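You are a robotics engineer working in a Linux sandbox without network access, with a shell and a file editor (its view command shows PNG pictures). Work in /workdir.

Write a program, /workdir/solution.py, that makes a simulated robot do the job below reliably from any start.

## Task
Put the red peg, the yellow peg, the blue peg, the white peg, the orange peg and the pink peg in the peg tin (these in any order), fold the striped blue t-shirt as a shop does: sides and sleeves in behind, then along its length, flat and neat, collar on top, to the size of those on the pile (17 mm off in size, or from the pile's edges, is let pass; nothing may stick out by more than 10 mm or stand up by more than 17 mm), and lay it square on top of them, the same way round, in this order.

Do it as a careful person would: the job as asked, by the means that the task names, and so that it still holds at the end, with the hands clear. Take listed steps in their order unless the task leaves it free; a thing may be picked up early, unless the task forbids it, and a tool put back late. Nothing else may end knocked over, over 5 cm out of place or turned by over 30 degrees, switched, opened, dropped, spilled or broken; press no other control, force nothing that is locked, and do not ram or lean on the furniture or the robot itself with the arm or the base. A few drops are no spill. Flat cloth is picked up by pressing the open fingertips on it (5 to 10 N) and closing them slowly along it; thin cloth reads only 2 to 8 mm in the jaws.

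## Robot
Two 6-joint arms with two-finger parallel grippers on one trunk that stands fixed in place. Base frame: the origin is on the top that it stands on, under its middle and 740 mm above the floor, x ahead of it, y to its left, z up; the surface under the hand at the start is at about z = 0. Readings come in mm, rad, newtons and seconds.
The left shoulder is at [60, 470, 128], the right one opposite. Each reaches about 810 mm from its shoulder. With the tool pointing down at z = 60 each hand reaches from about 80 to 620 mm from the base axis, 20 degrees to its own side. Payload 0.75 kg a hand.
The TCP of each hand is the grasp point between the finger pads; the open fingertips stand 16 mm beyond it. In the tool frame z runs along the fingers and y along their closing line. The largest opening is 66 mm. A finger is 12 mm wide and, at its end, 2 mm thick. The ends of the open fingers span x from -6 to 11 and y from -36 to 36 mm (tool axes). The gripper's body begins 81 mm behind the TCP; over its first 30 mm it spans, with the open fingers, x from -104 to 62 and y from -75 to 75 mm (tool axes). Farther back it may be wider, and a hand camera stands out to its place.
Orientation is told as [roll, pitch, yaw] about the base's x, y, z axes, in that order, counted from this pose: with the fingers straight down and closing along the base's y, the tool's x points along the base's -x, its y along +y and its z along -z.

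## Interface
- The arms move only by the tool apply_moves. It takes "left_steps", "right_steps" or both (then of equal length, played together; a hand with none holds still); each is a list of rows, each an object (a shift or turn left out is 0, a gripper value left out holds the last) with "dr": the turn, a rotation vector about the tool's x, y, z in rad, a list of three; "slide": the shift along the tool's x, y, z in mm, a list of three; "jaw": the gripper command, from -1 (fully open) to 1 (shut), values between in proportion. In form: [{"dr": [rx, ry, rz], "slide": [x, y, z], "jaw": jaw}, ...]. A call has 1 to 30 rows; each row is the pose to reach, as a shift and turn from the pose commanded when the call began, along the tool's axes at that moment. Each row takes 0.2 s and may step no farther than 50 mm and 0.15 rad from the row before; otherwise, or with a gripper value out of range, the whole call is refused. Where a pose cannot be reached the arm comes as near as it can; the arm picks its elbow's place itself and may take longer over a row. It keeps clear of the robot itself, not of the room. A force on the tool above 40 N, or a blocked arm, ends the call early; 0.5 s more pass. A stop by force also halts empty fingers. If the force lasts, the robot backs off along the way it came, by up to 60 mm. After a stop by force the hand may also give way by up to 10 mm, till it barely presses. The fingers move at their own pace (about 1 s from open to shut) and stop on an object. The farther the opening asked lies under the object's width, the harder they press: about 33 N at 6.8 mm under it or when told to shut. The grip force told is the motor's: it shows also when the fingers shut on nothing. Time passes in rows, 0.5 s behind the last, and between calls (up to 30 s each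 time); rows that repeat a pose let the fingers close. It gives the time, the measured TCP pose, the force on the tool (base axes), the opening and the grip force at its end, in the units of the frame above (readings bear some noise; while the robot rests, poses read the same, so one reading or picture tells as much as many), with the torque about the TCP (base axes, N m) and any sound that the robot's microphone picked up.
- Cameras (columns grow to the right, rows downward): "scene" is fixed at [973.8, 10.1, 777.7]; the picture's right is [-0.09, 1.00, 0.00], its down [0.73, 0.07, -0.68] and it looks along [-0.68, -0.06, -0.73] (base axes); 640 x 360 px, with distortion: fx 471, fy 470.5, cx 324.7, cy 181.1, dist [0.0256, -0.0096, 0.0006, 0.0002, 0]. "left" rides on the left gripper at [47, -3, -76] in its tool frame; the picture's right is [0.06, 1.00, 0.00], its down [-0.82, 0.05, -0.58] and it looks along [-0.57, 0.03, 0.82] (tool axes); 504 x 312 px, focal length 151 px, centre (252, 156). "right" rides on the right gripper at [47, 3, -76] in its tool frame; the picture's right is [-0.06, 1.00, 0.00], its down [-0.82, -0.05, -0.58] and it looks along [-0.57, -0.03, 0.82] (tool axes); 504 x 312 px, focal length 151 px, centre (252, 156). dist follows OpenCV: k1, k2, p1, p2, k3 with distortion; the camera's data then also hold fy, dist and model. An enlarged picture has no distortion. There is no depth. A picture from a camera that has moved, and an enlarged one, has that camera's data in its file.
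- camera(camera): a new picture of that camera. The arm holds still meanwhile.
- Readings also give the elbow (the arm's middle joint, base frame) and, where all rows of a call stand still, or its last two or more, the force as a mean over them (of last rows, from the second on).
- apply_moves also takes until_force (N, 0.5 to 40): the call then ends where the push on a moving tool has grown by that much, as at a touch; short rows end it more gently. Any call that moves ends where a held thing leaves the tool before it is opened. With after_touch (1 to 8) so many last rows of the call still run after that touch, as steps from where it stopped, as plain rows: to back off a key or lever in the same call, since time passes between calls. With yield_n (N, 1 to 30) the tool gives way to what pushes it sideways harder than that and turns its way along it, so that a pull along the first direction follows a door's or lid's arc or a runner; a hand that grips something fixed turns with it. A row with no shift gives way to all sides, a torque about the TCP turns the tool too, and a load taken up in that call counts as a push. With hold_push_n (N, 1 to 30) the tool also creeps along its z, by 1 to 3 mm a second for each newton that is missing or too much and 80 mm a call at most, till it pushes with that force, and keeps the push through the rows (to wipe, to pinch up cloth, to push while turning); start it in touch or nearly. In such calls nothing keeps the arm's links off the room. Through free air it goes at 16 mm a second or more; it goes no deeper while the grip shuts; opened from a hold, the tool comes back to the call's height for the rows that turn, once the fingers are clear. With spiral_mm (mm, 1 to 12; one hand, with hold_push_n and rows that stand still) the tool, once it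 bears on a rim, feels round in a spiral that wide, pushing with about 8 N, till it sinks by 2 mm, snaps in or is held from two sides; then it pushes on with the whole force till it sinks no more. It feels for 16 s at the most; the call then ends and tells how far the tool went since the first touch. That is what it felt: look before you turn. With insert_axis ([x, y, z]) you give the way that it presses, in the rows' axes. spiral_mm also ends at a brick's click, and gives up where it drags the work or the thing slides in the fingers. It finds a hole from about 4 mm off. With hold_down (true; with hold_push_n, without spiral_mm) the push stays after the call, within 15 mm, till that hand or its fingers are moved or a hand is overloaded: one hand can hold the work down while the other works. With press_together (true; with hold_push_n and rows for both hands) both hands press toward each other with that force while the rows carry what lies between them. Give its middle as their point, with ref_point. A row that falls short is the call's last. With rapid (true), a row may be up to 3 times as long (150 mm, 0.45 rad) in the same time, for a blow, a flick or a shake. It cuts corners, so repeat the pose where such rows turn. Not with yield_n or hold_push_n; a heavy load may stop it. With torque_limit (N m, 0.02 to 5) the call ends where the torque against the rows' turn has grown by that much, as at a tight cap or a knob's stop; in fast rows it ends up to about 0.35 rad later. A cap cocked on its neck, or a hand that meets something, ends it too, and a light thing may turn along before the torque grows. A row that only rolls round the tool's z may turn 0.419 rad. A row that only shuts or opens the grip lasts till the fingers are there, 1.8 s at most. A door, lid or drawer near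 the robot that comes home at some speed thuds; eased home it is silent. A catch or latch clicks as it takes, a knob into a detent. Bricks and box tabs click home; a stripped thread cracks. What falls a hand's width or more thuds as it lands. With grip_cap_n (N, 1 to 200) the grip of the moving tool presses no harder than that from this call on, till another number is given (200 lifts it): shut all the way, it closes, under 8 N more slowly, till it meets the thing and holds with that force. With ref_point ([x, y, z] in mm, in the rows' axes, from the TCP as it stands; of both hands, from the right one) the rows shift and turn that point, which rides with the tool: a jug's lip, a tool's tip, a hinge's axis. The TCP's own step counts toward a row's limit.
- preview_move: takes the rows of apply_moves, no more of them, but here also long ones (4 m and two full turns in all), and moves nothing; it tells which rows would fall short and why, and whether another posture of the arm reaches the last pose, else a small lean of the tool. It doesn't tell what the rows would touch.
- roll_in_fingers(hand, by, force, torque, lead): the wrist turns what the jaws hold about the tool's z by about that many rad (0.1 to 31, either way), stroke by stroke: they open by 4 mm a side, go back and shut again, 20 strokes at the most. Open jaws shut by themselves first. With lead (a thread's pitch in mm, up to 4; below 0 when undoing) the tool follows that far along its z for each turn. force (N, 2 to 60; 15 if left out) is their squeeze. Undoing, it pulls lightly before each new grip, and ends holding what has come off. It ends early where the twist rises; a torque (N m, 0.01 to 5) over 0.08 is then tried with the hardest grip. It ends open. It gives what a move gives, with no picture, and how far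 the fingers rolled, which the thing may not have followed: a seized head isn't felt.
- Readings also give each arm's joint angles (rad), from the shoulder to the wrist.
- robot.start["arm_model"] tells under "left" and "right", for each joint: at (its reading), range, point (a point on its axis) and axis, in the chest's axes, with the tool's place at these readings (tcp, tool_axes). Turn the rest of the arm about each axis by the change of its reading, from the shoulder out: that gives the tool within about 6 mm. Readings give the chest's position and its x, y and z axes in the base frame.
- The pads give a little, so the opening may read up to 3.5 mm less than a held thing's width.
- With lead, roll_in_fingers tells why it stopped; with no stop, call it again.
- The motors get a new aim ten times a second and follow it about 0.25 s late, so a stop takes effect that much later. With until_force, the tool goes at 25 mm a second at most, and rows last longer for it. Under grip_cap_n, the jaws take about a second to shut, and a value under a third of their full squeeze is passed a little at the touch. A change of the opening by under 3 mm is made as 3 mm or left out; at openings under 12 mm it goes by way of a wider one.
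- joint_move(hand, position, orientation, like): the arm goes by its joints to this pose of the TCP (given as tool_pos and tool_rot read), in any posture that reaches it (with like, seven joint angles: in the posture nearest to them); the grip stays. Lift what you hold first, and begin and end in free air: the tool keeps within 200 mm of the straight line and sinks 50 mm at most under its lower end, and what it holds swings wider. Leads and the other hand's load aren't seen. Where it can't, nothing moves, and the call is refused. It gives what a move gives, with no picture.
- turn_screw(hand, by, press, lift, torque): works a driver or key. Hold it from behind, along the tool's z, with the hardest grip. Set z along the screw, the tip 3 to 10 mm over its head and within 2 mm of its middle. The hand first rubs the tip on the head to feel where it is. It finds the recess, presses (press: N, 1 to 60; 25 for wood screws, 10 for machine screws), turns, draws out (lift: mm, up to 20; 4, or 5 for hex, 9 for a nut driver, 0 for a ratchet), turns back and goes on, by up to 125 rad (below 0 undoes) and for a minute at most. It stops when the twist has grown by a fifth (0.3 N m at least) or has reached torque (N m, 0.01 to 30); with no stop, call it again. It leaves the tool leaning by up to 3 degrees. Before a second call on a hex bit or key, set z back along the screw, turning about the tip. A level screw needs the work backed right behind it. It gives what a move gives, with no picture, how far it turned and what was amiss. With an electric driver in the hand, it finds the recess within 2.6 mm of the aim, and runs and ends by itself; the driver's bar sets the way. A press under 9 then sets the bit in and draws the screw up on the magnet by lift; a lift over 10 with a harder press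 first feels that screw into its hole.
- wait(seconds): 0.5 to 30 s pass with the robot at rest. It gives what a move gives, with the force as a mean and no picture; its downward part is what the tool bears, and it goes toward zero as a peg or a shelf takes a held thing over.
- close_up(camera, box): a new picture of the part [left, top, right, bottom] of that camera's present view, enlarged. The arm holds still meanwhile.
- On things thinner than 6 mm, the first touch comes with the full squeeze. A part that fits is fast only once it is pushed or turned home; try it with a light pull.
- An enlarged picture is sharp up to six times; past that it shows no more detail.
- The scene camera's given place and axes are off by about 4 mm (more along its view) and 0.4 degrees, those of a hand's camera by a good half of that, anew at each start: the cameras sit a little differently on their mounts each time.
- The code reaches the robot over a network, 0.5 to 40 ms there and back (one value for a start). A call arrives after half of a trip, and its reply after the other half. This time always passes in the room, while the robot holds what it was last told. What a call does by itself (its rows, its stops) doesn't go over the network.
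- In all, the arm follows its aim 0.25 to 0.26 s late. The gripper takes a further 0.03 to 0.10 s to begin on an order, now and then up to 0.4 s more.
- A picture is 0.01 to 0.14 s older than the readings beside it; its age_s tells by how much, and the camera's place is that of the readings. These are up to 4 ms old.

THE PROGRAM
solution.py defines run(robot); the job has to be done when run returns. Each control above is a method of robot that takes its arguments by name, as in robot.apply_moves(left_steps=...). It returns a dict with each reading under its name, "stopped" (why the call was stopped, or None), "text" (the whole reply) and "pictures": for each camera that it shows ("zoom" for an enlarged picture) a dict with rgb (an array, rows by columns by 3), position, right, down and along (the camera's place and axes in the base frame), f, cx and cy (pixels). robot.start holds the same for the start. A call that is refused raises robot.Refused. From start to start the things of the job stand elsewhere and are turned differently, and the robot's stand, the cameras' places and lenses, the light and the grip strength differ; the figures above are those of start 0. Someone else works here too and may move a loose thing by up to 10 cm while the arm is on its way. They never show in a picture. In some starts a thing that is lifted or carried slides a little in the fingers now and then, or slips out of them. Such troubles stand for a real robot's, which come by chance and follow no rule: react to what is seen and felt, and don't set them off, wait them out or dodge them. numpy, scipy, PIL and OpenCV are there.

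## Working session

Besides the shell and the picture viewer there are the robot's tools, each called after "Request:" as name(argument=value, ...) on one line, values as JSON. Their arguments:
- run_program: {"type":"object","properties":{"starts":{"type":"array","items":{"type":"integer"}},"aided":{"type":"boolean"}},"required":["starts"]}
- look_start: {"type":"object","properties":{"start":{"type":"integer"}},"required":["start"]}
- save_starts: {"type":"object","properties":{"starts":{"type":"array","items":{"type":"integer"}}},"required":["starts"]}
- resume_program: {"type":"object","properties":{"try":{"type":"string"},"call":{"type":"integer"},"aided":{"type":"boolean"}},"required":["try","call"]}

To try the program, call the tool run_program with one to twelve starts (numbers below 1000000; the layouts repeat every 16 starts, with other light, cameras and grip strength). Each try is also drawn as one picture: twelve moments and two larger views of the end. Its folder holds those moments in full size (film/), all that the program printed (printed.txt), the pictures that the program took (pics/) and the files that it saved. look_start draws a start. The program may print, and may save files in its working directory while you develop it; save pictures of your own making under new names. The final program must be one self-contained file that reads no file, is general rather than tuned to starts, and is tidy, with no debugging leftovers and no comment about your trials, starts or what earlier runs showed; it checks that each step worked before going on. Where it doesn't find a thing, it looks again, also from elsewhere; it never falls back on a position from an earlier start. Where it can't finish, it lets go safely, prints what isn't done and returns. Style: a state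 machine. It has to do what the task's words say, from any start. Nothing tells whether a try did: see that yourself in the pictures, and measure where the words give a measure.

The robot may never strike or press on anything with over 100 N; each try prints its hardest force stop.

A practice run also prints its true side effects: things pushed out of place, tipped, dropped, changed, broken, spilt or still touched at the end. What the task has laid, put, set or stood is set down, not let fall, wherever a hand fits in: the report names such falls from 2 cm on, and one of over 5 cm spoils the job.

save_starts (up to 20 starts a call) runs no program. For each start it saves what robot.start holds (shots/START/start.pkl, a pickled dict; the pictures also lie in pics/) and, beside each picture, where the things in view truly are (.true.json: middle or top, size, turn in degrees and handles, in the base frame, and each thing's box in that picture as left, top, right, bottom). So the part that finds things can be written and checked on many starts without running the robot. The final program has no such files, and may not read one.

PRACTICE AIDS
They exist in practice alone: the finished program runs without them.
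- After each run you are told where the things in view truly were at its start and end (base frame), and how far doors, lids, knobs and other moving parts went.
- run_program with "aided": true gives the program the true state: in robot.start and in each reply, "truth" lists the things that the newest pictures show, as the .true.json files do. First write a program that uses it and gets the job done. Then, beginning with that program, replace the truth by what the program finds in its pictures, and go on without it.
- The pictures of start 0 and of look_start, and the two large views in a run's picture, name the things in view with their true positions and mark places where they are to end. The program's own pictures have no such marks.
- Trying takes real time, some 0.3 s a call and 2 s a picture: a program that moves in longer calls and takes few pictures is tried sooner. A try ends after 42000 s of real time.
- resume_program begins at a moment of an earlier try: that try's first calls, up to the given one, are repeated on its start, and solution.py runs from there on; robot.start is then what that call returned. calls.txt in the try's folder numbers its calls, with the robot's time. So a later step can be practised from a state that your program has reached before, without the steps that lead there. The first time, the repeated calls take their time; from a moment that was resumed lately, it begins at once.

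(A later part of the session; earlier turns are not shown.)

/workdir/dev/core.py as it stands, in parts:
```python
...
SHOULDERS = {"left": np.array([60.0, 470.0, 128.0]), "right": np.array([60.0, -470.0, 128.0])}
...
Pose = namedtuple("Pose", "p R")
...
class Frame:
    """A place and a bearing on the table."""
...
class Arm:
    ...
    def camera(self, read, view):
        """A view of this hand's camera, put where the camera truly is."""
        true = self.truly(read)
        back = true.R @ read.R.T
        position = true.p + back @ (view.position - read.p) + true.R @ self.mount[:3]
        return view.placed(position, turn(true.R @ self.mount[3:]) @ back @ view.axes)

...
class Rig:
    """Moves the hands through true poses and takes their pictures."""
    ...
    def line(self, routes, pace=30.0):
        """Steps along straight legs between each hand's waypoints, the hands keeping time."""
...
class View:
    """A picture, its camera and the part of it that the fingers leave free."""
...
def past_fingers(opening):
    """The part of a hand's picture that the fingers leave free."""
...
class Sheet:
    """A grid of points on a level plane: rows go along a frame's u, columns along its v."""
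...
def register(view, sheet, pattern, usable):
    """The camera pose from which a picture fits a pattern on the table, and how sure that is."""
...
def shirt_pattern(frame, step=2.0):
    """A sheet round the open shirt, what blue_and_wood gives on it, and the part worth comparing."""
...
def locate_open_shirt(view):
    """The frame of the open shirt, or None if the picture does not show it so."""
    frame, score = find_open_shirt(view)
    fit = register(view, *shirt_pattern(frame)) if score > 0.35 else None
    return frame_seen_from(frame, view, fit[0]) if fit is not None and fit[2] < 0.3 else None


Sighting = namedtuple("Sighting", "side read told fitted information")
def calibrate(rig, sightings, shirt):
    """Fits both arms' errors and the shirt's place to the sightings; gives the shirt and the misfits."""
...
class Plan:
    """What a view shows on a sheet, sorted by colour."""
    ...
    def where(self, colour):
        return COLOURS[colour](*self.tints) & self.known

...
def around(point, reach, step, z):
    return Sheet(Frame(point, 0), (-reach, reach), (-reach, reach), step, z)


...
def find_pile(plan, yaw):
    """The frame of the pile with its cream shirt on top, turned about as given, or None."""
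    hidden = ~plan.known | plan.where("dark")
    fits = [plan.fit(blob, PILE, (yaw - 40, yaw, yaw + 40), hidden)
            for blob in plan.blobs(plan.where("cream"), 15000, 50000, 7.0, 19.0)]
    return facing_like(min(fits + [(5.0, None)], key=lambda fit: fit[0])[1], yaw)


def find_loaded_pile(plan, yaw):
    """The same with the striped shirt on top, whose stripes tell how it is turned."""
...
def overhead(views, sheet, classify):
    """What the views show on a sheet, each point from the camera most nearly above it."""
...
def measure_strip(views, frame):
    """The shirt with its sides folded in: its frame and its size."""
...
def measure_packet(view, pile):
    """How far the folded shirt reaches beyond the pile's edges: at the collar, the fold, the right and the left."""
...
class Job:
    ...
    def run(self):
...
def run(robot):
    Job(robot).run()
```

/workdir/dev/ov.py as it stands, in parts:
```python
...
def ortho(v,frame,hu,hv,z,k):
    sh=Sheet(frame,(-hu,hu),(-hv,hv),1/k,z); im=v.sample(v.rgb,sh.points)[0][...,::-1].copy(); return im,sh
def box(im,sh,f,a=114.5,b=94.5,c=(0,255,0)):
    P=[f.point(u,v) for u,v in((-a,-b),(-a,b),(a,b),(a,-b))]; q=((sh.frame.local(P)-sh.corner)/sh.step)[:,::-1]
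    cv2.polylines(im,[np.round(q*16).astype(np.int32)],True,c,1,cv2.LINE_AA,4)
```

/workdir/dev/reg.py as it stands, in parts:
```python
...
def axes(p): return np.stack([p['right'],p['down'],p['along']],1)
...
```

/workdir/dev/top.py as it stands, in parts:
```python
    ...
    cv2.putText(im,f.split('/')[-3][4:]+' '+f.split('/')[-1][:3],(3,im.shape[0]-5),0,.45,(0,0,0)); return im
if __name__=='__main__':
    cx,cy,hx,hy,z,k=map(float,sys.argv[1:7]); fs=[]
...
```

Request:
run_program(starts=[1008,1009,1010,1012,1014,1016,1017,1018,1019,1021,1022,1023])

```text
start 1008: the program ran to its end; ended at 289 s after 188 calls; force stops 0; side effects: none; picture: runs/027_start1008/film.png
truly, at the start (base frame, mm): peg middle [577.0, -238.0, 8.0], turned -145.0 degrees; tin top [216.0, -165.0, 4.0], turned 92.0 degrees; peg middle [515.0, -13.0, 8.0], turned -68.0 degrees; peg middle [398.0, -289.0, 8.0], turned 73.0 degrees; peg middle [399.0, -114.0, 8.0], turned 79.0 degrees; peg middle [506.0, -268.0, 8.0], turned -100.0 degrees; peg middle [341.0, -158.0, 8.0], turned 75.0 degrees; striped blue t-shirt middle [334.0, 200.0, 2.0], its own corners (two of the hem, then the upper outer ends) [[565.0, 33.0, 2.0], [566.0, 366.0, 2.0], [219.0, 452.0, 3.0], [219.0, -52.0, 3.0]], the middle of its top edge [131.0, 200.0, 2.0], 100% lying open; peg tin middle [216.0, -165.0, 25.0], turned 92.0 degrees
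truly, at the end (base frame, mm): peg middle [211.0, -185.0, 29.0], turned -180.0 degrees; tin top [211.0, -166.0, 4.0], turned 92.0 degrees; peg middle [209.0, -143.0, 29.0], turned -177.0 degrees; peg middle [169.0, -168.0, 12.0], turned 92.0 degrees; peg middle [226.0, -163.0, 12.0], turned 94.0 degrees; peg middle [196.0, -167.0, 12.0], turned -85.0 degrees; peg middle [256.0, -162.0, 12.0], turned 93.0 degrees; striped blue t-shirt middle [409.0, 585.0, 51.0], its own corners (two of the hem, then the upper outer ends) [[299.0, 506.0, 43.0], [306.0, 645.0, 47.0], [351.0, 551.0, 47.0], [378.0, 636.0, 55.0]], the middle of its top edge [301.0, 609.0, 44.0], 30% lying open; folded cream t-shirt middle [401.0, 588.0, 31.0], turned 82.0 degrees; folded red t-shirt middle [398.0, 593.0, 10.0], turned 83.0 degrees; peg tin middle [211.0, -166.0, 25.0], turned 92.0 degrees
check_packet: the shirt reaches [-0.0, 2.0, 4.0, 14.0] mm beyond the pile's edges
check_packet: the shirt reaches [-0.0, 0.0, 6.0, 12.0] mm beyond the pile's edges
Not done: lay the folded shirt square on the pile

start 1009: the program ran to its end; ended at 309 s after 189 calls; force stops 0; side effects: none; picture: runs/027_start1009/film.png
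truly, at the start (base frame, mm): peg middle [572.0, -274.0, 8.0], turned -136.0 degrees; tin top [210.0, -227.0, 4.0], turned 117.0 degrees; peg middle [491.0, -62.0, 8.0], turned -113.0 degrees; peg middle [496.0, -305.0, 8.0], turned 96.0 degrees; peg middle [402.0, -191.0, 8.0], turned 99.0 degrees; peg middle [364.0, -312.0, 8.0], turned -119.0 degrees; peg middle [467.0, -206.0, 8.0], turned 84.0 degrees; striped blue t-shirt middle [313.0, 146.0, 2.0], its own corners (two of the hem, then the upper outer ends) [[542.0, -24.0, 2.0], [547.0, 309.0, 2.0], [202.0, 400.0, 3.0], [195.0, -105.0, 3.0]], the middle of its top edge [110.0, 149.0, 2.0], 100% lying open; peg tin middle [210.0, -227.0, 25.0], turned 117.0 degrees
truly, at the end (base frame, mm): peg middle [218.0, -246.0, 29.0], turned -153.0 degrees; tin top [210.0, -227.0, 4.0], turned 117.0 degrees; peg middle [212.0, -205.0, 29.0], turned -152.0 degrees; peg middle [197.0, -235.0, 12.0], turned 115.0 degrees; peg middle [247.0, -208.0, 12.0], turned 116.0 degrees; peg middle [173.0, -247.0, 12.0], turned -66.0 degrees; peg middle [223.0, -222.0, 12.0], turned 116.0 degrees; striped blue t-shirt middle [329.0, 587.0, 53.0], its own corners (two of the hem, then the upper outer ends) [[265.0, 495.0, 49.0], [222.0, 561.0, 50.0], [285.0, 562.0, 46.0], [267.0, 607.0, 55.0]], the middle of its top edge [234.0, 531.0, 45.0], 28% lying open; folded cream t-shirt middle [317.0, 587.0, 31.0], turned 120.0 degrees; folded red t-shirt middle [315.0, 584.0, 10.0], turned 120.0 degrees; peg tin middle [210.0, -227.0, 25.0], turned 117.0 degrees
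Done.

start 1010: the program ran to its end; ended at 304 s after 191 calls; force stops 0; side effects: none; picture: runs/027_start1010/film.png
truly, at the start (base frame, mm): peg middle [560.0, -265.0, 8.0], turned 81.0 degrees; tin top [279.0, -174.0, 4.0], turned 126.0 degrees; peg middle [465.0, -18.0, 8.0], turned -86.0 degrees; peg middle [567.0, -147.0, 8.0], turned 63.0 degrees; peg middle [502.0, -179.0, 8.0], turned 75.0 degrees; peg middle [431.0, -256.0, 8.0], turned -88.0 degrees; peg middle [439.0, -115.0, 8.0], turned 91.0 degrees; striped blue t-shirt middle [334.0, 200.0, 2.0], its own corners (two of the hem, then the upper outer ends) [[565.0, 33.0, 2.0], [566.0, 366.0, 2.0], [219.0, 452.0, 3.0], [219.0, -52.0, 3.0]], the middle of its top edge [131.0, 200.0, 2.0], 100% lying open; peg tin middle [279.0, -174.0, 25.0], turned 126.0 degrees
truly, at the end (base frame, mm): peg middle [290.0, -164.0, 12.0], turned 128.0 degrees; tin top [279.0, -174.0, 4.0], turned 126.0 degrees; peg middle [264.0, -157.0, 29.0], turned -145.0 degrees; peg middle [289.0, -189.0, 29.0], turned 32.0 degrees; peg middle [265.0, -184.0, 12.0], turned 123.0 degrees; peg middle [243.0, -201.0, 12.0], turned -55.0 degrees; peg middle [314.0, -149.0, 12.0], turned 127.0 degrees; striped blue t-shirt middle [404.0, 598.0, 53.0], its own corners (two of the hem, then the upper outer ends) [[324.0, 536.0, 53.0], [311.0, 600.0, 49.0], [346.0, 586.0, 47.0], [330.0, 618.0, 56.0]], the middle of its top edge [297.0, 557.0, 43.0], 29% lying open; folded cream t-shirt middle [398.0, 598.0, 31.0], turned 105.0 degrees; peg tin middle [279.0, -174.0, 25.0], turned 126.0 degrees
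Done.

start 1012: the program ran to its end; ended at 293 s after 185 calls; force stops 0; side effects: none; picture: runs/027_start1012/film.png
truly, at the start (base frame, mm): peg middle [558.0, -262.0, 8.0], turned 71.0 degrees; tin top [201.0, -198.0, 4.0], turned 83.0 degrees; peg middle [564.0, -126.0, 8.0], turned -116.0 degrees; peg middle [385.0, -116.0, 8.0], turned 99.0 degrees; peg middle [525.0, -28.0, 8.0], turned 93.0 degrees; peg middle [412.0, -292.0, 8.0], turned -109.0 degrees; peg middle [460.0, -41.0, 8.0], turned 93.0 degrees; striped blue t-shirt middle [334.0, 200.0, 2.0], its own corners (two of the hem, then the upper outer ends) [[565.0, 33.0, 2.0], [566.0, 366.0, 2.0], [219.0, 452.0, 3.0], [219.0, -52.0, 3.0]], the middle of its top edge [131.0, 200.0, 2.0], 100% lying open; peg tin middle [201.0, -198.0, 25.0], turned 83.0 degrees
truly, at the end (base frame, mm): peg middle [189.0, -194.0, 12.0], turned 84.0 degrees; tin top [201.0, -198.0, 4.0], turned 83.0 degrees; peg middle [200.0, -217.0, 29.0], turned 174.0 degrees; peg middle [247.0, -203.0, 12.0], turned 84.0 degrees; peg middle [206.0, -179.0, 29.0], turned -6.0 degrees; peg middle [161.0, -194.0, 12.0], turned -96.0 degrees; peg middle [218.0, -199.0, 12.0], turned 81.0 degrees; striped blue t-shirt middle [370.0, 623.0, 53.0], its own corners (two of the hem, then the upper outer ends) [[282.0, 563.0, 48.0], [276.0, 624.0, 51.0], [313.0, 618.0, 49.0], [308.0, 658.0, 55.0]], the middle of its top edge [259.0, 609.0, 43.0], 28% lying open; folded cream t-shirt middle [362.0, 620.0, 31.0], turned 98.0 degrees; folded red t-shirt middle [358.0, 610.0, 10.0], turned 98.0 degrees; peg tin middle [201.0, -198.0, 25.0], turned 83.0 degrees
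Done.

start 1014: the program ran to its end; ended at 286 s after 183 calls; force stops 0; side effects: none; picture: runs/027_start1014/film.png
truly, at the start (base frame, mm): peg middle [584.0, -322.0, 8.0], turned 90.0 degrees; tin top [319.0, -237.0, 4.0], turned 55.0 degrees; peg middle [568.0, -114.0, 8.0], turned -102.0 degrees; peg middle [532.0, -327.0, 8.0], turned 81.0 degrees; peg middle [515.0, -145.0, 8.0], turned 99.0 degrees; peg middle [479.0, -284.0, 8.0], turned -86.0 degrees; peg middle [383.0, -66.0, 8.0], turned 110.0 degrees; striped blue t-shirt middle [338.0, 144.0, 2.0], its own corners (two of the hem, then the upper outer ends) [[566.0, -27.0, 2.0], [573.0, 306.0, 2.0], [228.0, 398.0, 3.0], [218.0, -106.0, 3.0]], the middle of its top edge [135.0, 148.0, 2.0], 100% lying open; peg tin middle [319.0, -237.0, 25.0], turned 55.0 degrees
truly, at the end (base frame, mm): peg middle [331.0, -244.0, 12.0], turned 56.0 degrees; tin top [319.0, -237.0, 4.0], turned 55.0 degrees; peg middle [347.0, -234.0, 29.0], turned 145.0 degrees; peg middle [356.0, -260.0, 12.0], turned 55.0 degrees; peg middle [308.0, -252.0, 29.0], turned -36.0 degrees; peg middle [282.0, -211.0, 12.0], turned -123.0 degrees; peg middle [306.0, -228.0, 12.0], turned 54.0 degrees; striped blue t-shirt middle [410.0, 576.0, 53.0], its own corners (two of the hem, then the upper outer ends) [[299.0, 587.0, 47.0], [335.0, 639.0, 50.0], [360.0, 612.0, 50.0], [407.0, 645.0, 59.0]], the middle of its top edge [310.0, 626.0, 43.0], 27% lying open; folded cream t-shirt middle [405.0, 576.0, 31.0], turned 62.0 degrees; folded red t-shirt middle [395.0, 574.0, 10.0], turned 61.0 degrees; peg tin middle [319.0, -237.0, 25.0], turned 55.0 degrees
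Done.

start 1016: the program ran to its end; ended at 318 s after 205 calls; force stops 0; side effects: none; picture: runs/027_start1016/film.png
truly, at the start (base frame, mm): peg middle [578.0, -233.0, 8.0], turned -96.0 degrees; tin top [223.0, -184.0, 4.0], turned 65.0 degrees; peg middle [573.0, -118.0, 8.0], turned 10.0 degrees; peg middle [514.0, -232.0, 8.0], turned 73.0 degrees; peg middle [383.0, -81.0, 8.0], turned 101.0 degrees; peg middle [366.0, -192.0, 8.0], turned -80.0 degrees; peg middle [479.0, -96.0, 8.0], turned 62.0 degrees; striped blue t-shirt middle [334.0, 200.0, 2.0], its own corners (two of the hem, then the upper outer ends) [[565.0, 33.0, 2.0], [566.0, 366.0, 2.0], [219.0, 452.0, 3.0], [219.0, -52.0, 3.0]], the middle of its top edge [131.0, 200.0, 2.0], 100% lying open; peg tin middle [223.0, -184.0, 25.0], turned 65.0 degrees
truly, at the end (base frame, mm): peg middle [212.0, -199.0, 29.0], turned 155.0 degrees; tin top [223.0, -184.0, 4.0], turned 65.0 degrees; peg middle [241.0, -169.0, 29.0], turned -26.0 degrees; peg middle [210.0, -176.0, 12.0], turned 65.0 degrees; peg middle [262.0, -199.0, 12.0], turned 64.0 degrees; peg middle [184.0, -165.0, 12.0], turned -113.0 degrees; peg middle [237.0, -186.0, 12.0], turned 65.0 degrees; striped blue t-shirt middle [386.0, 612.0, 53.0], its own corners (two of the hem, then the upper outer ends) [[311.0, 549.0, 46.0], [287.0, 605.0, 50.0], [333.0, 591.0, 46.0], [322.0, 629.0, 55.0]], the middle of its top edge [280.0, 574.0, 44.0], 29% lying open; peg tin middle [223.0, -184.0, 25.0], turned 65.0 degrees
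find_pegs: seen neither in the tin nor on the table: blue
Done.

start 1017: the program ran to its end; ended at 333 s after 209 calls; force stops 0; side effects: none; picture: runs/027_start1017/film.png
truly, at the start (base frame, mm): peg middle [638.0, -274.0, 8.0], turned 95.0 degrees; tin top [250.0, -209.0, 4.0], turned 102.0 degrees; peg middle [586.0, -67.0, 8.0], turned -85.0 degrees; peg middle [581.0, -333.0, 8.0], turned 106.0 degrees; peg middle [572.0, -211.0, 8.0], turned 106.0 degrees; peg middle [397.0, -257.0, 8.0], turned -74.0 degrees; peg middle [428.0, -152.0, 8.0], turned 81.0 degrees; striped blue t-shirt middle [367.0, 137.0, 2.0], its own corners (two of the hem, then the upper outer ends) [[598.0, -26.0, 7.0], [598.0, 304.0, 2.0], [252.0, 389.0, 2.0], [253.0, -116.0, 3.0]], the middle of its top edge [164.0, 137.0, 2.0], 100% lying open; peg tin middle [250.0, -209.0, 25.0], turned 102.0 degrees
truly, at the end (base frame, mm): peg middle [256.0, -226.0, 29.0], turned 13.0 degrees; tin top [250.0, -209.0, 4.0], turned 102.0 degrees; peg middle [252.0, -189.0, 29.0], turned -168.0 degrees; peg middle [237.0, -214.0, 12.0], turned -78.0 degrees; peg middle [265.0, -207.0, 12.0], turned 100.0 degrees; peg middle [208.0, -219.0, 12.0], turned -77.0 degrees; peg middle [292.0, -199.0, 12.0], turned 103.0 degrees; striped blue t-shirt middle [423.0, 566.0, 53.0], its own corners (two of the hem, then the upper outer ends) [[376.0, 456.0, 48.0], [302.0, 568.0, 49.0], [373.0, 541.0, 46.0], [357.0, 587.0, 57.0]], the middle of its top edge [333.0, 502.0, 43.0], 29% lying open; folded cream t-shirt middle [419.0, 567.0, 31.0], turned 123.0 degrees; folded red t-shirt middle [416.0, 563.0, 10.0], turned 121.0 degrees; peg tin middle [250.0, -209.0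, 25.0], turned 102.0 degrees
pick_peg: the red peg was not caught
Done.

start 1018: the program ran to its end; ended at 301 s after 192 calls; force stops 0; side effects: none; picture: runs/027_start1018/film.png
truly, at the start (base frame, mm): peg middle [565.0, -211.0, 8.0], turned 87.0 degrees; tin top [200.0, -184.0, 4.0], turned 89.0 degrees; peg middle [546.0, -28.0, 8.0], turned 98.0 degrees; peg middle [505.0, -253.0, 8.0], turned 81.0 degrees; peg middle [525.0, -141.0, 8.0], turned 88.0 degrees; peg middle [338.0, -148.0, 8.0], turned -105.0 degrees; peg middle [446.0, -47.0, 8.0], turned 68.0 degrees; striped blue t-shirt middle [334.0, 200.0, 2.0], its own corners (two of the hem, then the upper outer ends) [[565.0, 33.0, 2.0], [566.0, 366.0, 2.0], [219.0, 452.0, 3.0], [219.0, -52.0, 3.0]], the middle of its top edge [131.0, 200.0, 2.0], 100% lying open; peg tin middle [200.0, -184.0, 25.0], turned 89.0 degrees
truly, at the end (base frame, mm): peg middle [186.0, -185.0, 12.0], turned 91.0 degrees; tin top [200.0, -184.0, 4.0], turned 89.0 degrees; peg middle [212.0, -163.0, 29.0], turned -1.0 degrees; peg middle [243.0, -182.0, 12.0], turned 90.0 degrees; peg middle [216.0, -181.0, 12.0], turned 88.0 degrees; peg middle [156.0, -182.0, 12.0], turned -89.0 degrees; peg middle [200.0, -206.0, 29.0], turned 0.0 degrees; striped blue t-shirt middle [427.0, 586.0, 54.0], its own corners (two of the hem, then the upper outer ends) [[343.0, 577.0, 50.0], [359.0, 582.0, 55.0], [375.0, 562.0, 51.0], [373.0, 603.0, 61.0]], the middle of its top edge [298.0, 556.0, 52.0], 32% lying open; folded red t-shirt middle [414.0, 565.0, 10.0], turned 97.0 degrees; peg tin middle [200.0, -184.0, 25.0], turned 89.0 degrees
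check_packet: the shirt reaches [12.0, 2.0, 6.0, 14.0] mm beyond the pile's edges
check_packet: the shirt reaches [12.0, 2.0, 6.0, 14.0] mm beyond the pile's edges
Not done: lay the folded shirt square on the pile

start 1019: the program ran to its end; ended at 286 s after 185 calls; force stops 0; side effects: none; picture: runs/027_start1019/film.png
truly, at the start (base frame, mm): peg middle [548.0, -251.0, 8.0], turned -93.0 degrees; tin top [293.0, -233.0, 4.0], turned 61.0 degrees; peg middle [555.0, -116.0, 8.0], turned -101.0 degrees; peg middle [501.0, -251.0, 8.0], turned 81.0 degrees; peg middle [507.0, -151.0, 8.0], turned 97.0 degrees; peg middle [450.0, -288.0, 8.0], turned -87.0 degrees; peg middle [392.0, -59.0, 8.0], turned 69.0 degrees; striped blue t-shirt middle [334.0, 200.0, 2.0], its own corners (two of the hem, then the upper outer ends) [[565.0, 33.0, 2.0], [566.0, 366.0, 2.0], [219.0, 452.0, 3.0], [219.0, -52.0, 3.0]], the middle of its top edge [131.0, 200.0, 2.0], 100% lying open; peg tin middle [293.0, -233.0, 25.0], turned 61.0 degrees
truly, at the end (base frame, mm): peg middle [306.0, -241.0, 12.0], turned -118.0 degrees; tin top [293.0, -233.0, 4.0], turned 61.0 degrees; peg middle [315.0, -221.0, 29.0], turned 151.0 degrees; peg middle [332.0, -253.0, 12.0], turned 60.0 degrees; peg middle [284.0, -248.0, 29.0], turned -26.0 degrees; peg middle [258.0, -212.0, 12.0], turned -120.0 degrees; peg middle [282.0, -224.0, 12.0], turned 61.0 degrees; striped blue t-shirt middle [319.0, 609.0, 52.0], its own corners (two of the hem, then the upper outer ends) [[206.0, 560.0, 54.0], [218.0, 665.0, 47.0], [263.0, 612.0, 47.0], [268.0, 646.0, 54.0]], the middle of its top edge [213.0, 615.0, 45.0], 29% lying open; folded cream t-shirt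 middle [313.0, 611.0, 31.0], turned 84.0 degrees; folded red t-shirt middle [301.0, 611.0, 10.0], turned 82.0 degrees; peg tin middle [293.0, -233.0, 25.0], turned 61.0 degrees
Done.

start 1021: the program ran to its end; ended at 322 s after 198 calls; force stops 0; side effects: none; picture: runs/027_start1021/film.png
truly, at the start (base frame, mm): peg middle [611.0, -312.0, 8.0], turned 79.0 degrees; tin top [357.0, -237.0, 4.0], turned 78.0 degrees; peg middle [536.0, -67.0, 8.0], turned -113.0 degrees; peg middle [562.0, -327.0, 8.0], turned 84.0 degrees; peg middle [624.0, -85.0, 8.0], turned 70.0 degrees; peg middle [571.0, -206.0, 8.0], turned -116.0 degrees; peg middle [485.0, -77.0, 8.0], turned 92.0 degrees; striped blue t-shirt middle [407.0, 142.0, 2.0], its own corners (two of the hem, then the upper outer ends) [[642.0, -20.0, 2.0], [635.0, 313.0, 2.0], [288.0, 392.0, 2.0], [297.0, -113.0, 3.0]], the middle of its top edge [204.0, 138.0, 2.0], 100% lying open; peg tin middle [357.0, -237.0, 25.0], turned 78.0 degrees
truly, at the end (base frame, mm): peg middle [399.0, -248.0, 12.0], turned 79.0 degrees; tin top [357.0, -237.0, 4.0], turned 78.0 degrees; peg middle [352.0, -258.0, 29.0], turned 169.0 degrees; peg middle [312.0, -227.0, 12.0], turned 78.0 degrees; peg middle [362.0, -216.0, 29.0], turned -11.0 degrees; peg middle [342.0, -234.0, 12.0], turned -102.0 degrees; peg middle [371.0, -240.0, 12.0], turned 79.0 degrees; striped blue t-shirt middle [426.0, 570.0, 53.0], its own corners (two of the hem, then the upper outer ends) [[344.0, 489.0, 50.0], [330.0, 564.0, 49.0], [385.0, 523.0, 47.0], [360.0, 599.0, 57.0]], the middle of its top edge [320.0, 532.0, 43.0], 27% lying open; folded cream t-shirt middle [418.0, 572.0, 31.0], turned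 107.0 degrees; folded red t-shirt middle [414.0, 563.0, 10.0], turned 105.0 degrees; peg tin middle [357.0, -237.0, 25.0], turned 78.0 degrees
Done.

start 1022: the program ran to its end; ended at 301 s after 198 calls; force stops 0; side effects: none; picture: runs/027_start1022/film.png
truly, at the start (base frame, mm): peg middle [586.0, -254.0, 8.0], turned 96.0 degrees; tin top [265.0, -208.0, 4.0], turned 89.0 degrees; peg middle [555.0, -114.0, 8.0], turned -105.0 degrees; peg middle [406.0, -143.0, 8.0], turned 89.0 degrees; peg middle [504.0, -50.0, 8.0], turned 85.0 degrees; peg middle [469.0, -236.0, 8.0], turned -108.0 degrees; peg middle [446.0, -15.0, 8.0], turned 87.0 degrees; striped blue t-shirt middle [334.0, 200.0, 2.0], its own corners (two of the hem, then the upper outer ends) [[565.0, 33.0, 2.0], [566.0, 366.0, 2.0], [219.0, 452.0, 3.0], [219.0, -52.0, 3.0]], the middle of its top edge [131.0, 200.0, 2.0], 100% lying open; peg tin middle [265.0, -208.0, 25.0], turned 89.0 degrees
truly, at the end (base frame, mm): peg middle [251.0, -206.0, 12.0], turned 89.0 degrees; tin top [265.0, -208.0, 4.0], turned 89.0 degrees; peg middle [265.0, -188.0, 29.0], turned 180.0 degrees; peg middle [310.0, -207.0, 12.0], turned 90.0 degrees; peg middle [265.0, -229.0, 29.0], turned -2.0 degrees; peg middle [222.0, -205.0, 12.0], turned -91.0 degrees; peg middle [280.0, -207.0, 12.0], turned 87.0 degrees; striped blue t-shirt middle [463.0, 596.0, 53.0], its own corners (two of the hem, then the upper outer ends) [[370.0, 553.0, 48.0], [363.0, 623.0, 49.0], [410.0, 594.0, 47.0], [414.0, 651.0, 55.0]], the middle of its top edge [350.0, 598.0, 44.0], 29% lying open; folded cream t-shirt middle [457.0, 597.0, 31.0], turned 90.0 degrees; folded red t-shirt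 middle [452.0, 591.0, 10.0], turned 90.0 degrees; peg tin middle [265.0, -208.0, 25.0], turned 89.0 degrees
pick_peg: the orange peg was not caught
Done.

start 1023: the program ran to its end; ended at 297 s after 191 calls; force stops 0; side effects: none; picture: runs/027_start1023/film.png
truly, at the start (base frame, mm): peg middle [569.0, -291.0, 8.0], turned 51.0 degrees; tin top [174.0, -209.0, 4.0], turned 83.0 degrees; peg middle [570.0, -152.0, 8.0], turned -90.0 degrees; peg middle [395.0, -225.0, 8.0], turned 74.0 degrees; peg middle [516.0, -72.0, 8.0], turned 88.0 degrees; peg middle [406.0, -329.0, 8.0], turned -52.0 degrees; peg middle [465.0, -195.0, 8.0], turned 98.0 degrees; striped blue t-shirt middle [334.0, 150.0, 2.0], its own corners (two of the hem, then the upper outer ends) [[565.0, -17.0, 2.0], [566.0, 316.0, 2.0], [219.0, 402.0, 3.0], [219.0, -102.0, 3.0]], the middle of its top edge [131.0, 150.0, 2.0], 100% lying open; peg tin middle [174.0, -209.0, 25.0], turned 83.0 degrees
truly, at the end (base frame, mm): peg middle [188.0, -213.0, 12.0], turned 81.0 degrees; tin top [174.0, -209.0, 4.0], turned 83.0 degrees; peg middle [185.0, -228.0, 29.0], turned 171.0 degrees; peg middle [216.0, -214.0, 12.0], turned 80.0 degrees; peg middle [176.0, -187.0, 29.0], turned -7.0 degrees; peg middle [131.0, -203.0, 12.0], turned 85.0 degrees; peg middle [160.0, -205.0, 12.0], turned 82.0 degrees; striped blue t-shirt middle [326.0, 577.0, 53.0], its own corners (two of the hem, then the upper outer ends) [[216.0, 547.0, 44.0], [238.0, 646.0, 50.0], [271.0, 614.0, 48.0], [309.0, 635.0, 60.0]], the middle of its top edge [215.0, 587.0, 43.0], 28% lying open; folded cream t-shirt middle [320.0, 581.0, 31.0], turned 78.0 degrees; folded red t-shirt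 middle [311.0, 585.0, 10.0], turned 77.0 degrees; peg tin middle [174.0, -209.0, 25.0], turned 83.0 degrees
Done.
```

```bash
cd /workdir/runs/027_start1018; ls; ls pics | tr '\n' ' '; echo; ls film; tail -75 calls.txt | cut -c1-110
```

```text
calls.txt
film
film.png
pics
printed.txt
solution.py
000_left.json 000_left.png 000_right.json 000_right.png 000_scene.json 000_scene.png 003_scene.json 003_scene.png 005_left.json 005_left.png 008_left.json 008_left.png 010_left.json 010_left.png 012_left.json 012_left.png 015_left.json 015_left.png 017_left.json 017_left.png 021_right.json 021_right.png 023_right.json 023_right.png 025_right.json 025_right.png 028_right.json 028_right.png 030_right.json 030_right.png 032_right.json 032_right.png 036_scene.json 036_scene.png 037_zoom.json 037_zoom.png 039_right.json 039_right.png 042_right.json 042_right.png 050_right.json 050_right.png 060_right.json 060_right.png 067_right.json 067_right.png 077_right.json 077_right.png 084_right.json 084_right.png 094_right.json 094_right.png 102_right.json 102_right.png 111_right.json 111_right.png 119_right.json 119_right.png 128_right.json 128_right.png 135_right.json 135_right.png 143_right.json 143_right.png 147_left.json 147_left.png 163_left.json 163_left.png 164_right.json 164_right.png 167_left.json 167_left.png 173_left.json 173_left.png 178_left.json 178_left.png 202_left.json 202_left.png 206_left.json 206_left.png 210_left.json 210_left.png 215_left.json 215_left.png 220_left.json 220_left.png 225_left.json 225_left.png 
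00_0s.png
01_15s.png
02_35s.png
03_52s.png
04_76s.png
05_92s.png
06_117s.png
07_138s.png
08_181s.png
09_214s.png
10_271s.png
11_301s.png
118 153.6 s apply_moves
119 155.9 s joint_move
120 155.9 s camera
121 158.1 s joint_move
122 160.1 s joint_move
123 160.1 s camera
124 163.5 s joint_move
125 165.3 s joint_move
126 166.2 s apply_moves
127 167.6 s apply_moves
128 169.1 s apply_moves
129 170.8 s apply_moves
130 172.4 s apply_moves
131 175.7 s apply_moves
132 180.8 s apply_moves
133 183.9 s apply_moves
134 185.2 s apply_moves
135 186.3 s apply_moves
136 190.1 s apply_moves
137 190.1 s camera
138 190.2 s camera
139 192.2 s joint_move
140 192.2 s camera
141 194.2 s joint_move
142 200.7 s apply_moves
143 202.4 s apply_moves
144 204.4 s joint_move
145 204.4 s camera
146 206.9 s joint_move
147 212.5 s apply_moves
148 214.5 s joint_move
149 214.5 s camera
150 216.7 s joint_move
151 218.0 s apply_moves
152 219.4 s apply_moves
153 220.9 s apply_moves
154 222.6 s apply_moves
155 224.6 s apply_moves
156 225.7 s apply_moves
157 226.8 s apply_moves
158 229.3 s apply_moves
159 234.2 s apply_moves
160 235.5 s apply_moves
161 237.8 s apply_moves
162 239.1 s apply_moves
163 242.1 s apply_moves
164 243.2 s apply_moves
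165 249.8 s apply_moves
166 252.4 s apply_moves
167 253.7 s apply_moves
168 255.8 s joint_move
169 257.4 s joint_move
170 257.4 s camera
171 258.1 s apply_moves
172 258.9 s joint_move
173 259.6 s joint_move
174 259.6 s camera
175 260.4 s apply_moves
176 261.1 s joint_move
177 261.8 s joint_move
178 261.8 s camera
179 265.2 s joint_move
180 270.8 s apply_moves
181 273.6 s joint_move
182 273.6 s camera
183 277.4 s joint_move
184 282.0 s apply_moves
185 285.3 s joint_move
186 285.3 s camera
187 289.0 s joint_move
188 295.6 s apply_moves
189 296.5 s apply_moves
190 300.1 s joint_move
191 300.1 s camera
192 301.2 s apply_moves
```

View /workdir/runs/027_start1018/film.png

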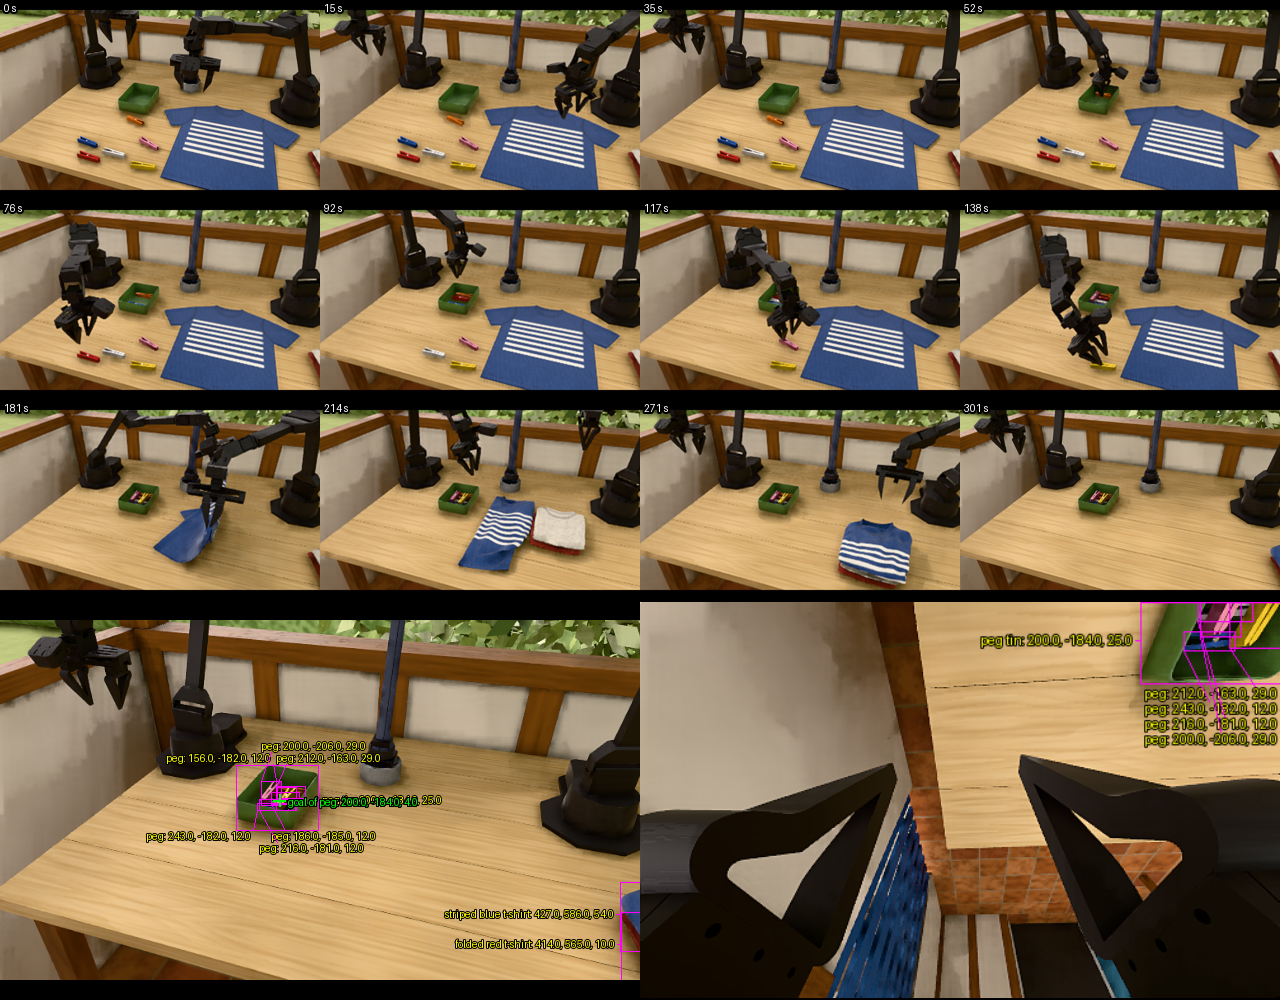

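```bash
cd /workdir/dev; cat ov.py; cat /workdir/runs/027_start1018/pics/202_left.json; cat > replay.py <<'E'
"""replay.py run... : views of an unaided run, calibrated again from its saved pictures"""
import sys,glob,json,pickle,os,cv2,numpy as np
from core import *
import core
S0=pickle.load(open('/workdir/shots/0/start.pkl','rb'))
class R0: start=S0
MOUNT={}
for s in SHOULDERS:
    r=Rig(R0).read(s); v=View(S0['pictures'][s]); MOUNT[s]=(r.R.T@(v.position-r.p),r.R.T@v.axes)
def load(fn):
    j=json.load(open(fn[:-4]+'.json')); j['rgb']=cv2.imread(fn)[...,::-1].copy(); return j
def views(run):
    fn=run+'/replay.pkl'
    if os.path.exists(fn): return pickle.load(open(fn,'rb'))
    pics=sorted(glob.glob(run+'/pics/*.png'))[3:]; rig=Rig(R0); out=[]
    shirt=locate_open_shirt(View(load(pics[0]))); pat=shirt_pattern(shirt); S=[]; items=[]
    for p in pics:
        s=p.split('_')[-1][:-4]; v=View(load(p),past_fingers(66) if s in MOUNT else None); read=None
        if s in MOUNT: R=v.axes@MOUNT[s][1].T; read=Pose(v.position-R@MOUNT[s][0],R)
        items.append((os.path.basename(p)[:-4],s,read,v))
    for n,s,read,v in items[1:]:
        if s not in MOUNT: break
        fit=register(v,*pat)
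        if fit is not None and fit[2]<.3: S.append(Sighting(s,read,v,fit[0],fit[1]))
    shirt,m=calibrate(rig,S,shirt)
    out=[(n,s,rig.arms[s].camera(read,v) if read else v) for n,s,read,v in items]
    pickle.dump((shirt,out),open(fn,'wb')); return shirt,out
def story(run):
    """the two strip views, the last bare pile, the packet just laid and at the end"""
    shirt,V=views(run); i=max(k for k in range(len(V)-1) if V[k][1]=='left' and V[k+1][1]=='right' and int(V[k+1][0][:3])==int(V[k][0][:3])+1)
    strip=measure_strip([V[i][2],V[i+1][2]],Frame((545,V[i][2].position[1]*.5+V[i+1][2].position[1]*.5),-1)); pile=None; loaded=[]
    for n,s,v in V[i+2:]:
        if s!='left': continue
        t=v.position+v.axes@np.array([0,-.55,1.])*(40-v.position[2])/(v.axes@np.array([0,-.55,1.]))[2]
        lp=find_loaded_pile(Plan(v,around(t,300,2.,54.)),0.) if pile else None
        if lp is not None and (loaded or np.linalg.norm(lp.origin-pile.origin)<40) and Plan(v,Sheet(lp,(-70,-30),(-50,50),2.,54.)).where('cloth').mean()>.6: loaded.append((v,lp))
        elif not loaded: pile=find_pile(Plan(v,around(t,300,2.,33.)),pile.yaw if pile else 0.) or pile
    return (V[i][2],V[i+1][2]),strip,pile,loaded
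if __name__=='__main__':
    from ov import *
    from multiprocessing import Pool
    runs=[r for pat in sys.argv[1:] for r in sorted(glob.glob('/workdir/runs/'+pat))]; ims=[]; ims2=[]; ims3=[]
    for r,(sv,strip,pile,loaded) in zip(runs,Pool(4).map(story,runs)):
        name=r.split('start')[1]; print(name,'strip',strip.length,strip.width,'over',measure_packet(loaded[0][0],pile) if loaded else None)
        for (v,f),L in (((loaded[0][0],pile),ims),(loaded[-1],ims2)):
            im,sh=ortho(v,f,150,130,55,1.08); box(im,sh,f); box(im,sh,f,131.5,111.5,(0,0,255)); box(im,sh,f,97.5,77.5,(0,0,255)); cv2.putText(im,name,(3,14),0,.5,(0,0,0)); L.append(im)
        sh=Sheet(strip.frame,(-480,30),(-135,135),1.,9.); im=np.ascontiguousarray(overhead(sv,sh,lambda a:a)[0][...,::-1]); cv2.putText(im,name,(3,14),0,.5,(0,0,0))
        for c in (45,225): cv2.line(im,(c,0),(c,600),(0,255,0))
        ims3.append(im)
    for L,fn in ((ims,'m.png'),(ims2,'m1.png'),(ims3,'m0.png')):
        c=min(6,len(L))
        while len(L)%c: L.append(L[0]*0)
        cv2.imwrite(fn,np.vstack([np.hstack(L[i:i+c]) for i in range(0,len(L),c)]))
E
time python3 replay.py '027*'
```

```text
"""ov.py name z half k run... : top-down pictures from saved hand views"""
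import sys,pickle,cv2,numpy as np
from core import *
def ortho(v,frame,hu,hv,z,k):
    sh=Sheet(frame,(-hu,hu),(-hv,hv),1/k,z); im=v.sample(v.rgb,sh.points)[0][...,::-1].copy(); return im,sh
def box(im,sh,f,a=114.5,b=94.5,c=(0,255,0)):
    P=[f.point(u,v) for u,v in((-a,-b),(-a,b),(a,b),(a,-b))]; q=((sh.frame.local(P)-sh.corner)/sh.step)[:,::-1]
    cv2.polylines(im,[np.round(q*16).astype(np.int32)],True,c,1,cv2.LINE_AA,4)
{"position": [272.6, 298.3, 429.7], "right": [0.9987, 0.0457, 0.0237], "down": [0.0253, -0.8361, 0.548], "along": [0.0449, -0.5466, -0.8362], "f": 150.6, "cx": 252.0, "cy": 156.0, "age_s": 0.046}1008 strip 416.5 175.5 over [-1.5  1.5  5.5 14.5]
1009 strip 421.0 176.0 over [-1.5  0.5  8.5 -3.5]
1010 strip 422.0 172.0 over [ 5.5 -0.5  8.5 -1.5]
1012 strip 419.0 170.0 over [ 1.5  2.5  5.5 -2.5]
1014 strip 424.0 173.0 over [ 4.5 -1.5 -2.5  0.5]
1016 strip 419.0 176.0 over [ 6.5 -2.5  8.5 -2.5]
1017 strip 421.0 173.5 over [ 3.5 -4.5  6.5  4.5]
1018 strip 412.0 183.0 over [12.5  1.5  5.5 14.5]
1019 strip 416.0 174.0 over [-0.5  0.5 13.5  0.5]
1021 strip 423.0 165.5 over [ 0.5  1.5  8.5 -5.5]
1022 strip 417.0 183.0 over [ 4.5 -0.5  1.5 -0.5]
1023 strip 417.0 181.0 over [ 1.5  1.5  8.5 -2.5]
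real	0m45.133s
user	1m24.028s
sys	0m3.096s
```

```bash
cd /workdir/dev; python3 -c "
import cv2,numpy as np
a,b=cv2.imread('m.png'),cv2.imread('m1.png'); cv2.imwrite('m2.png',np.vstack([a,b]))"
```

```text
(no output)
```

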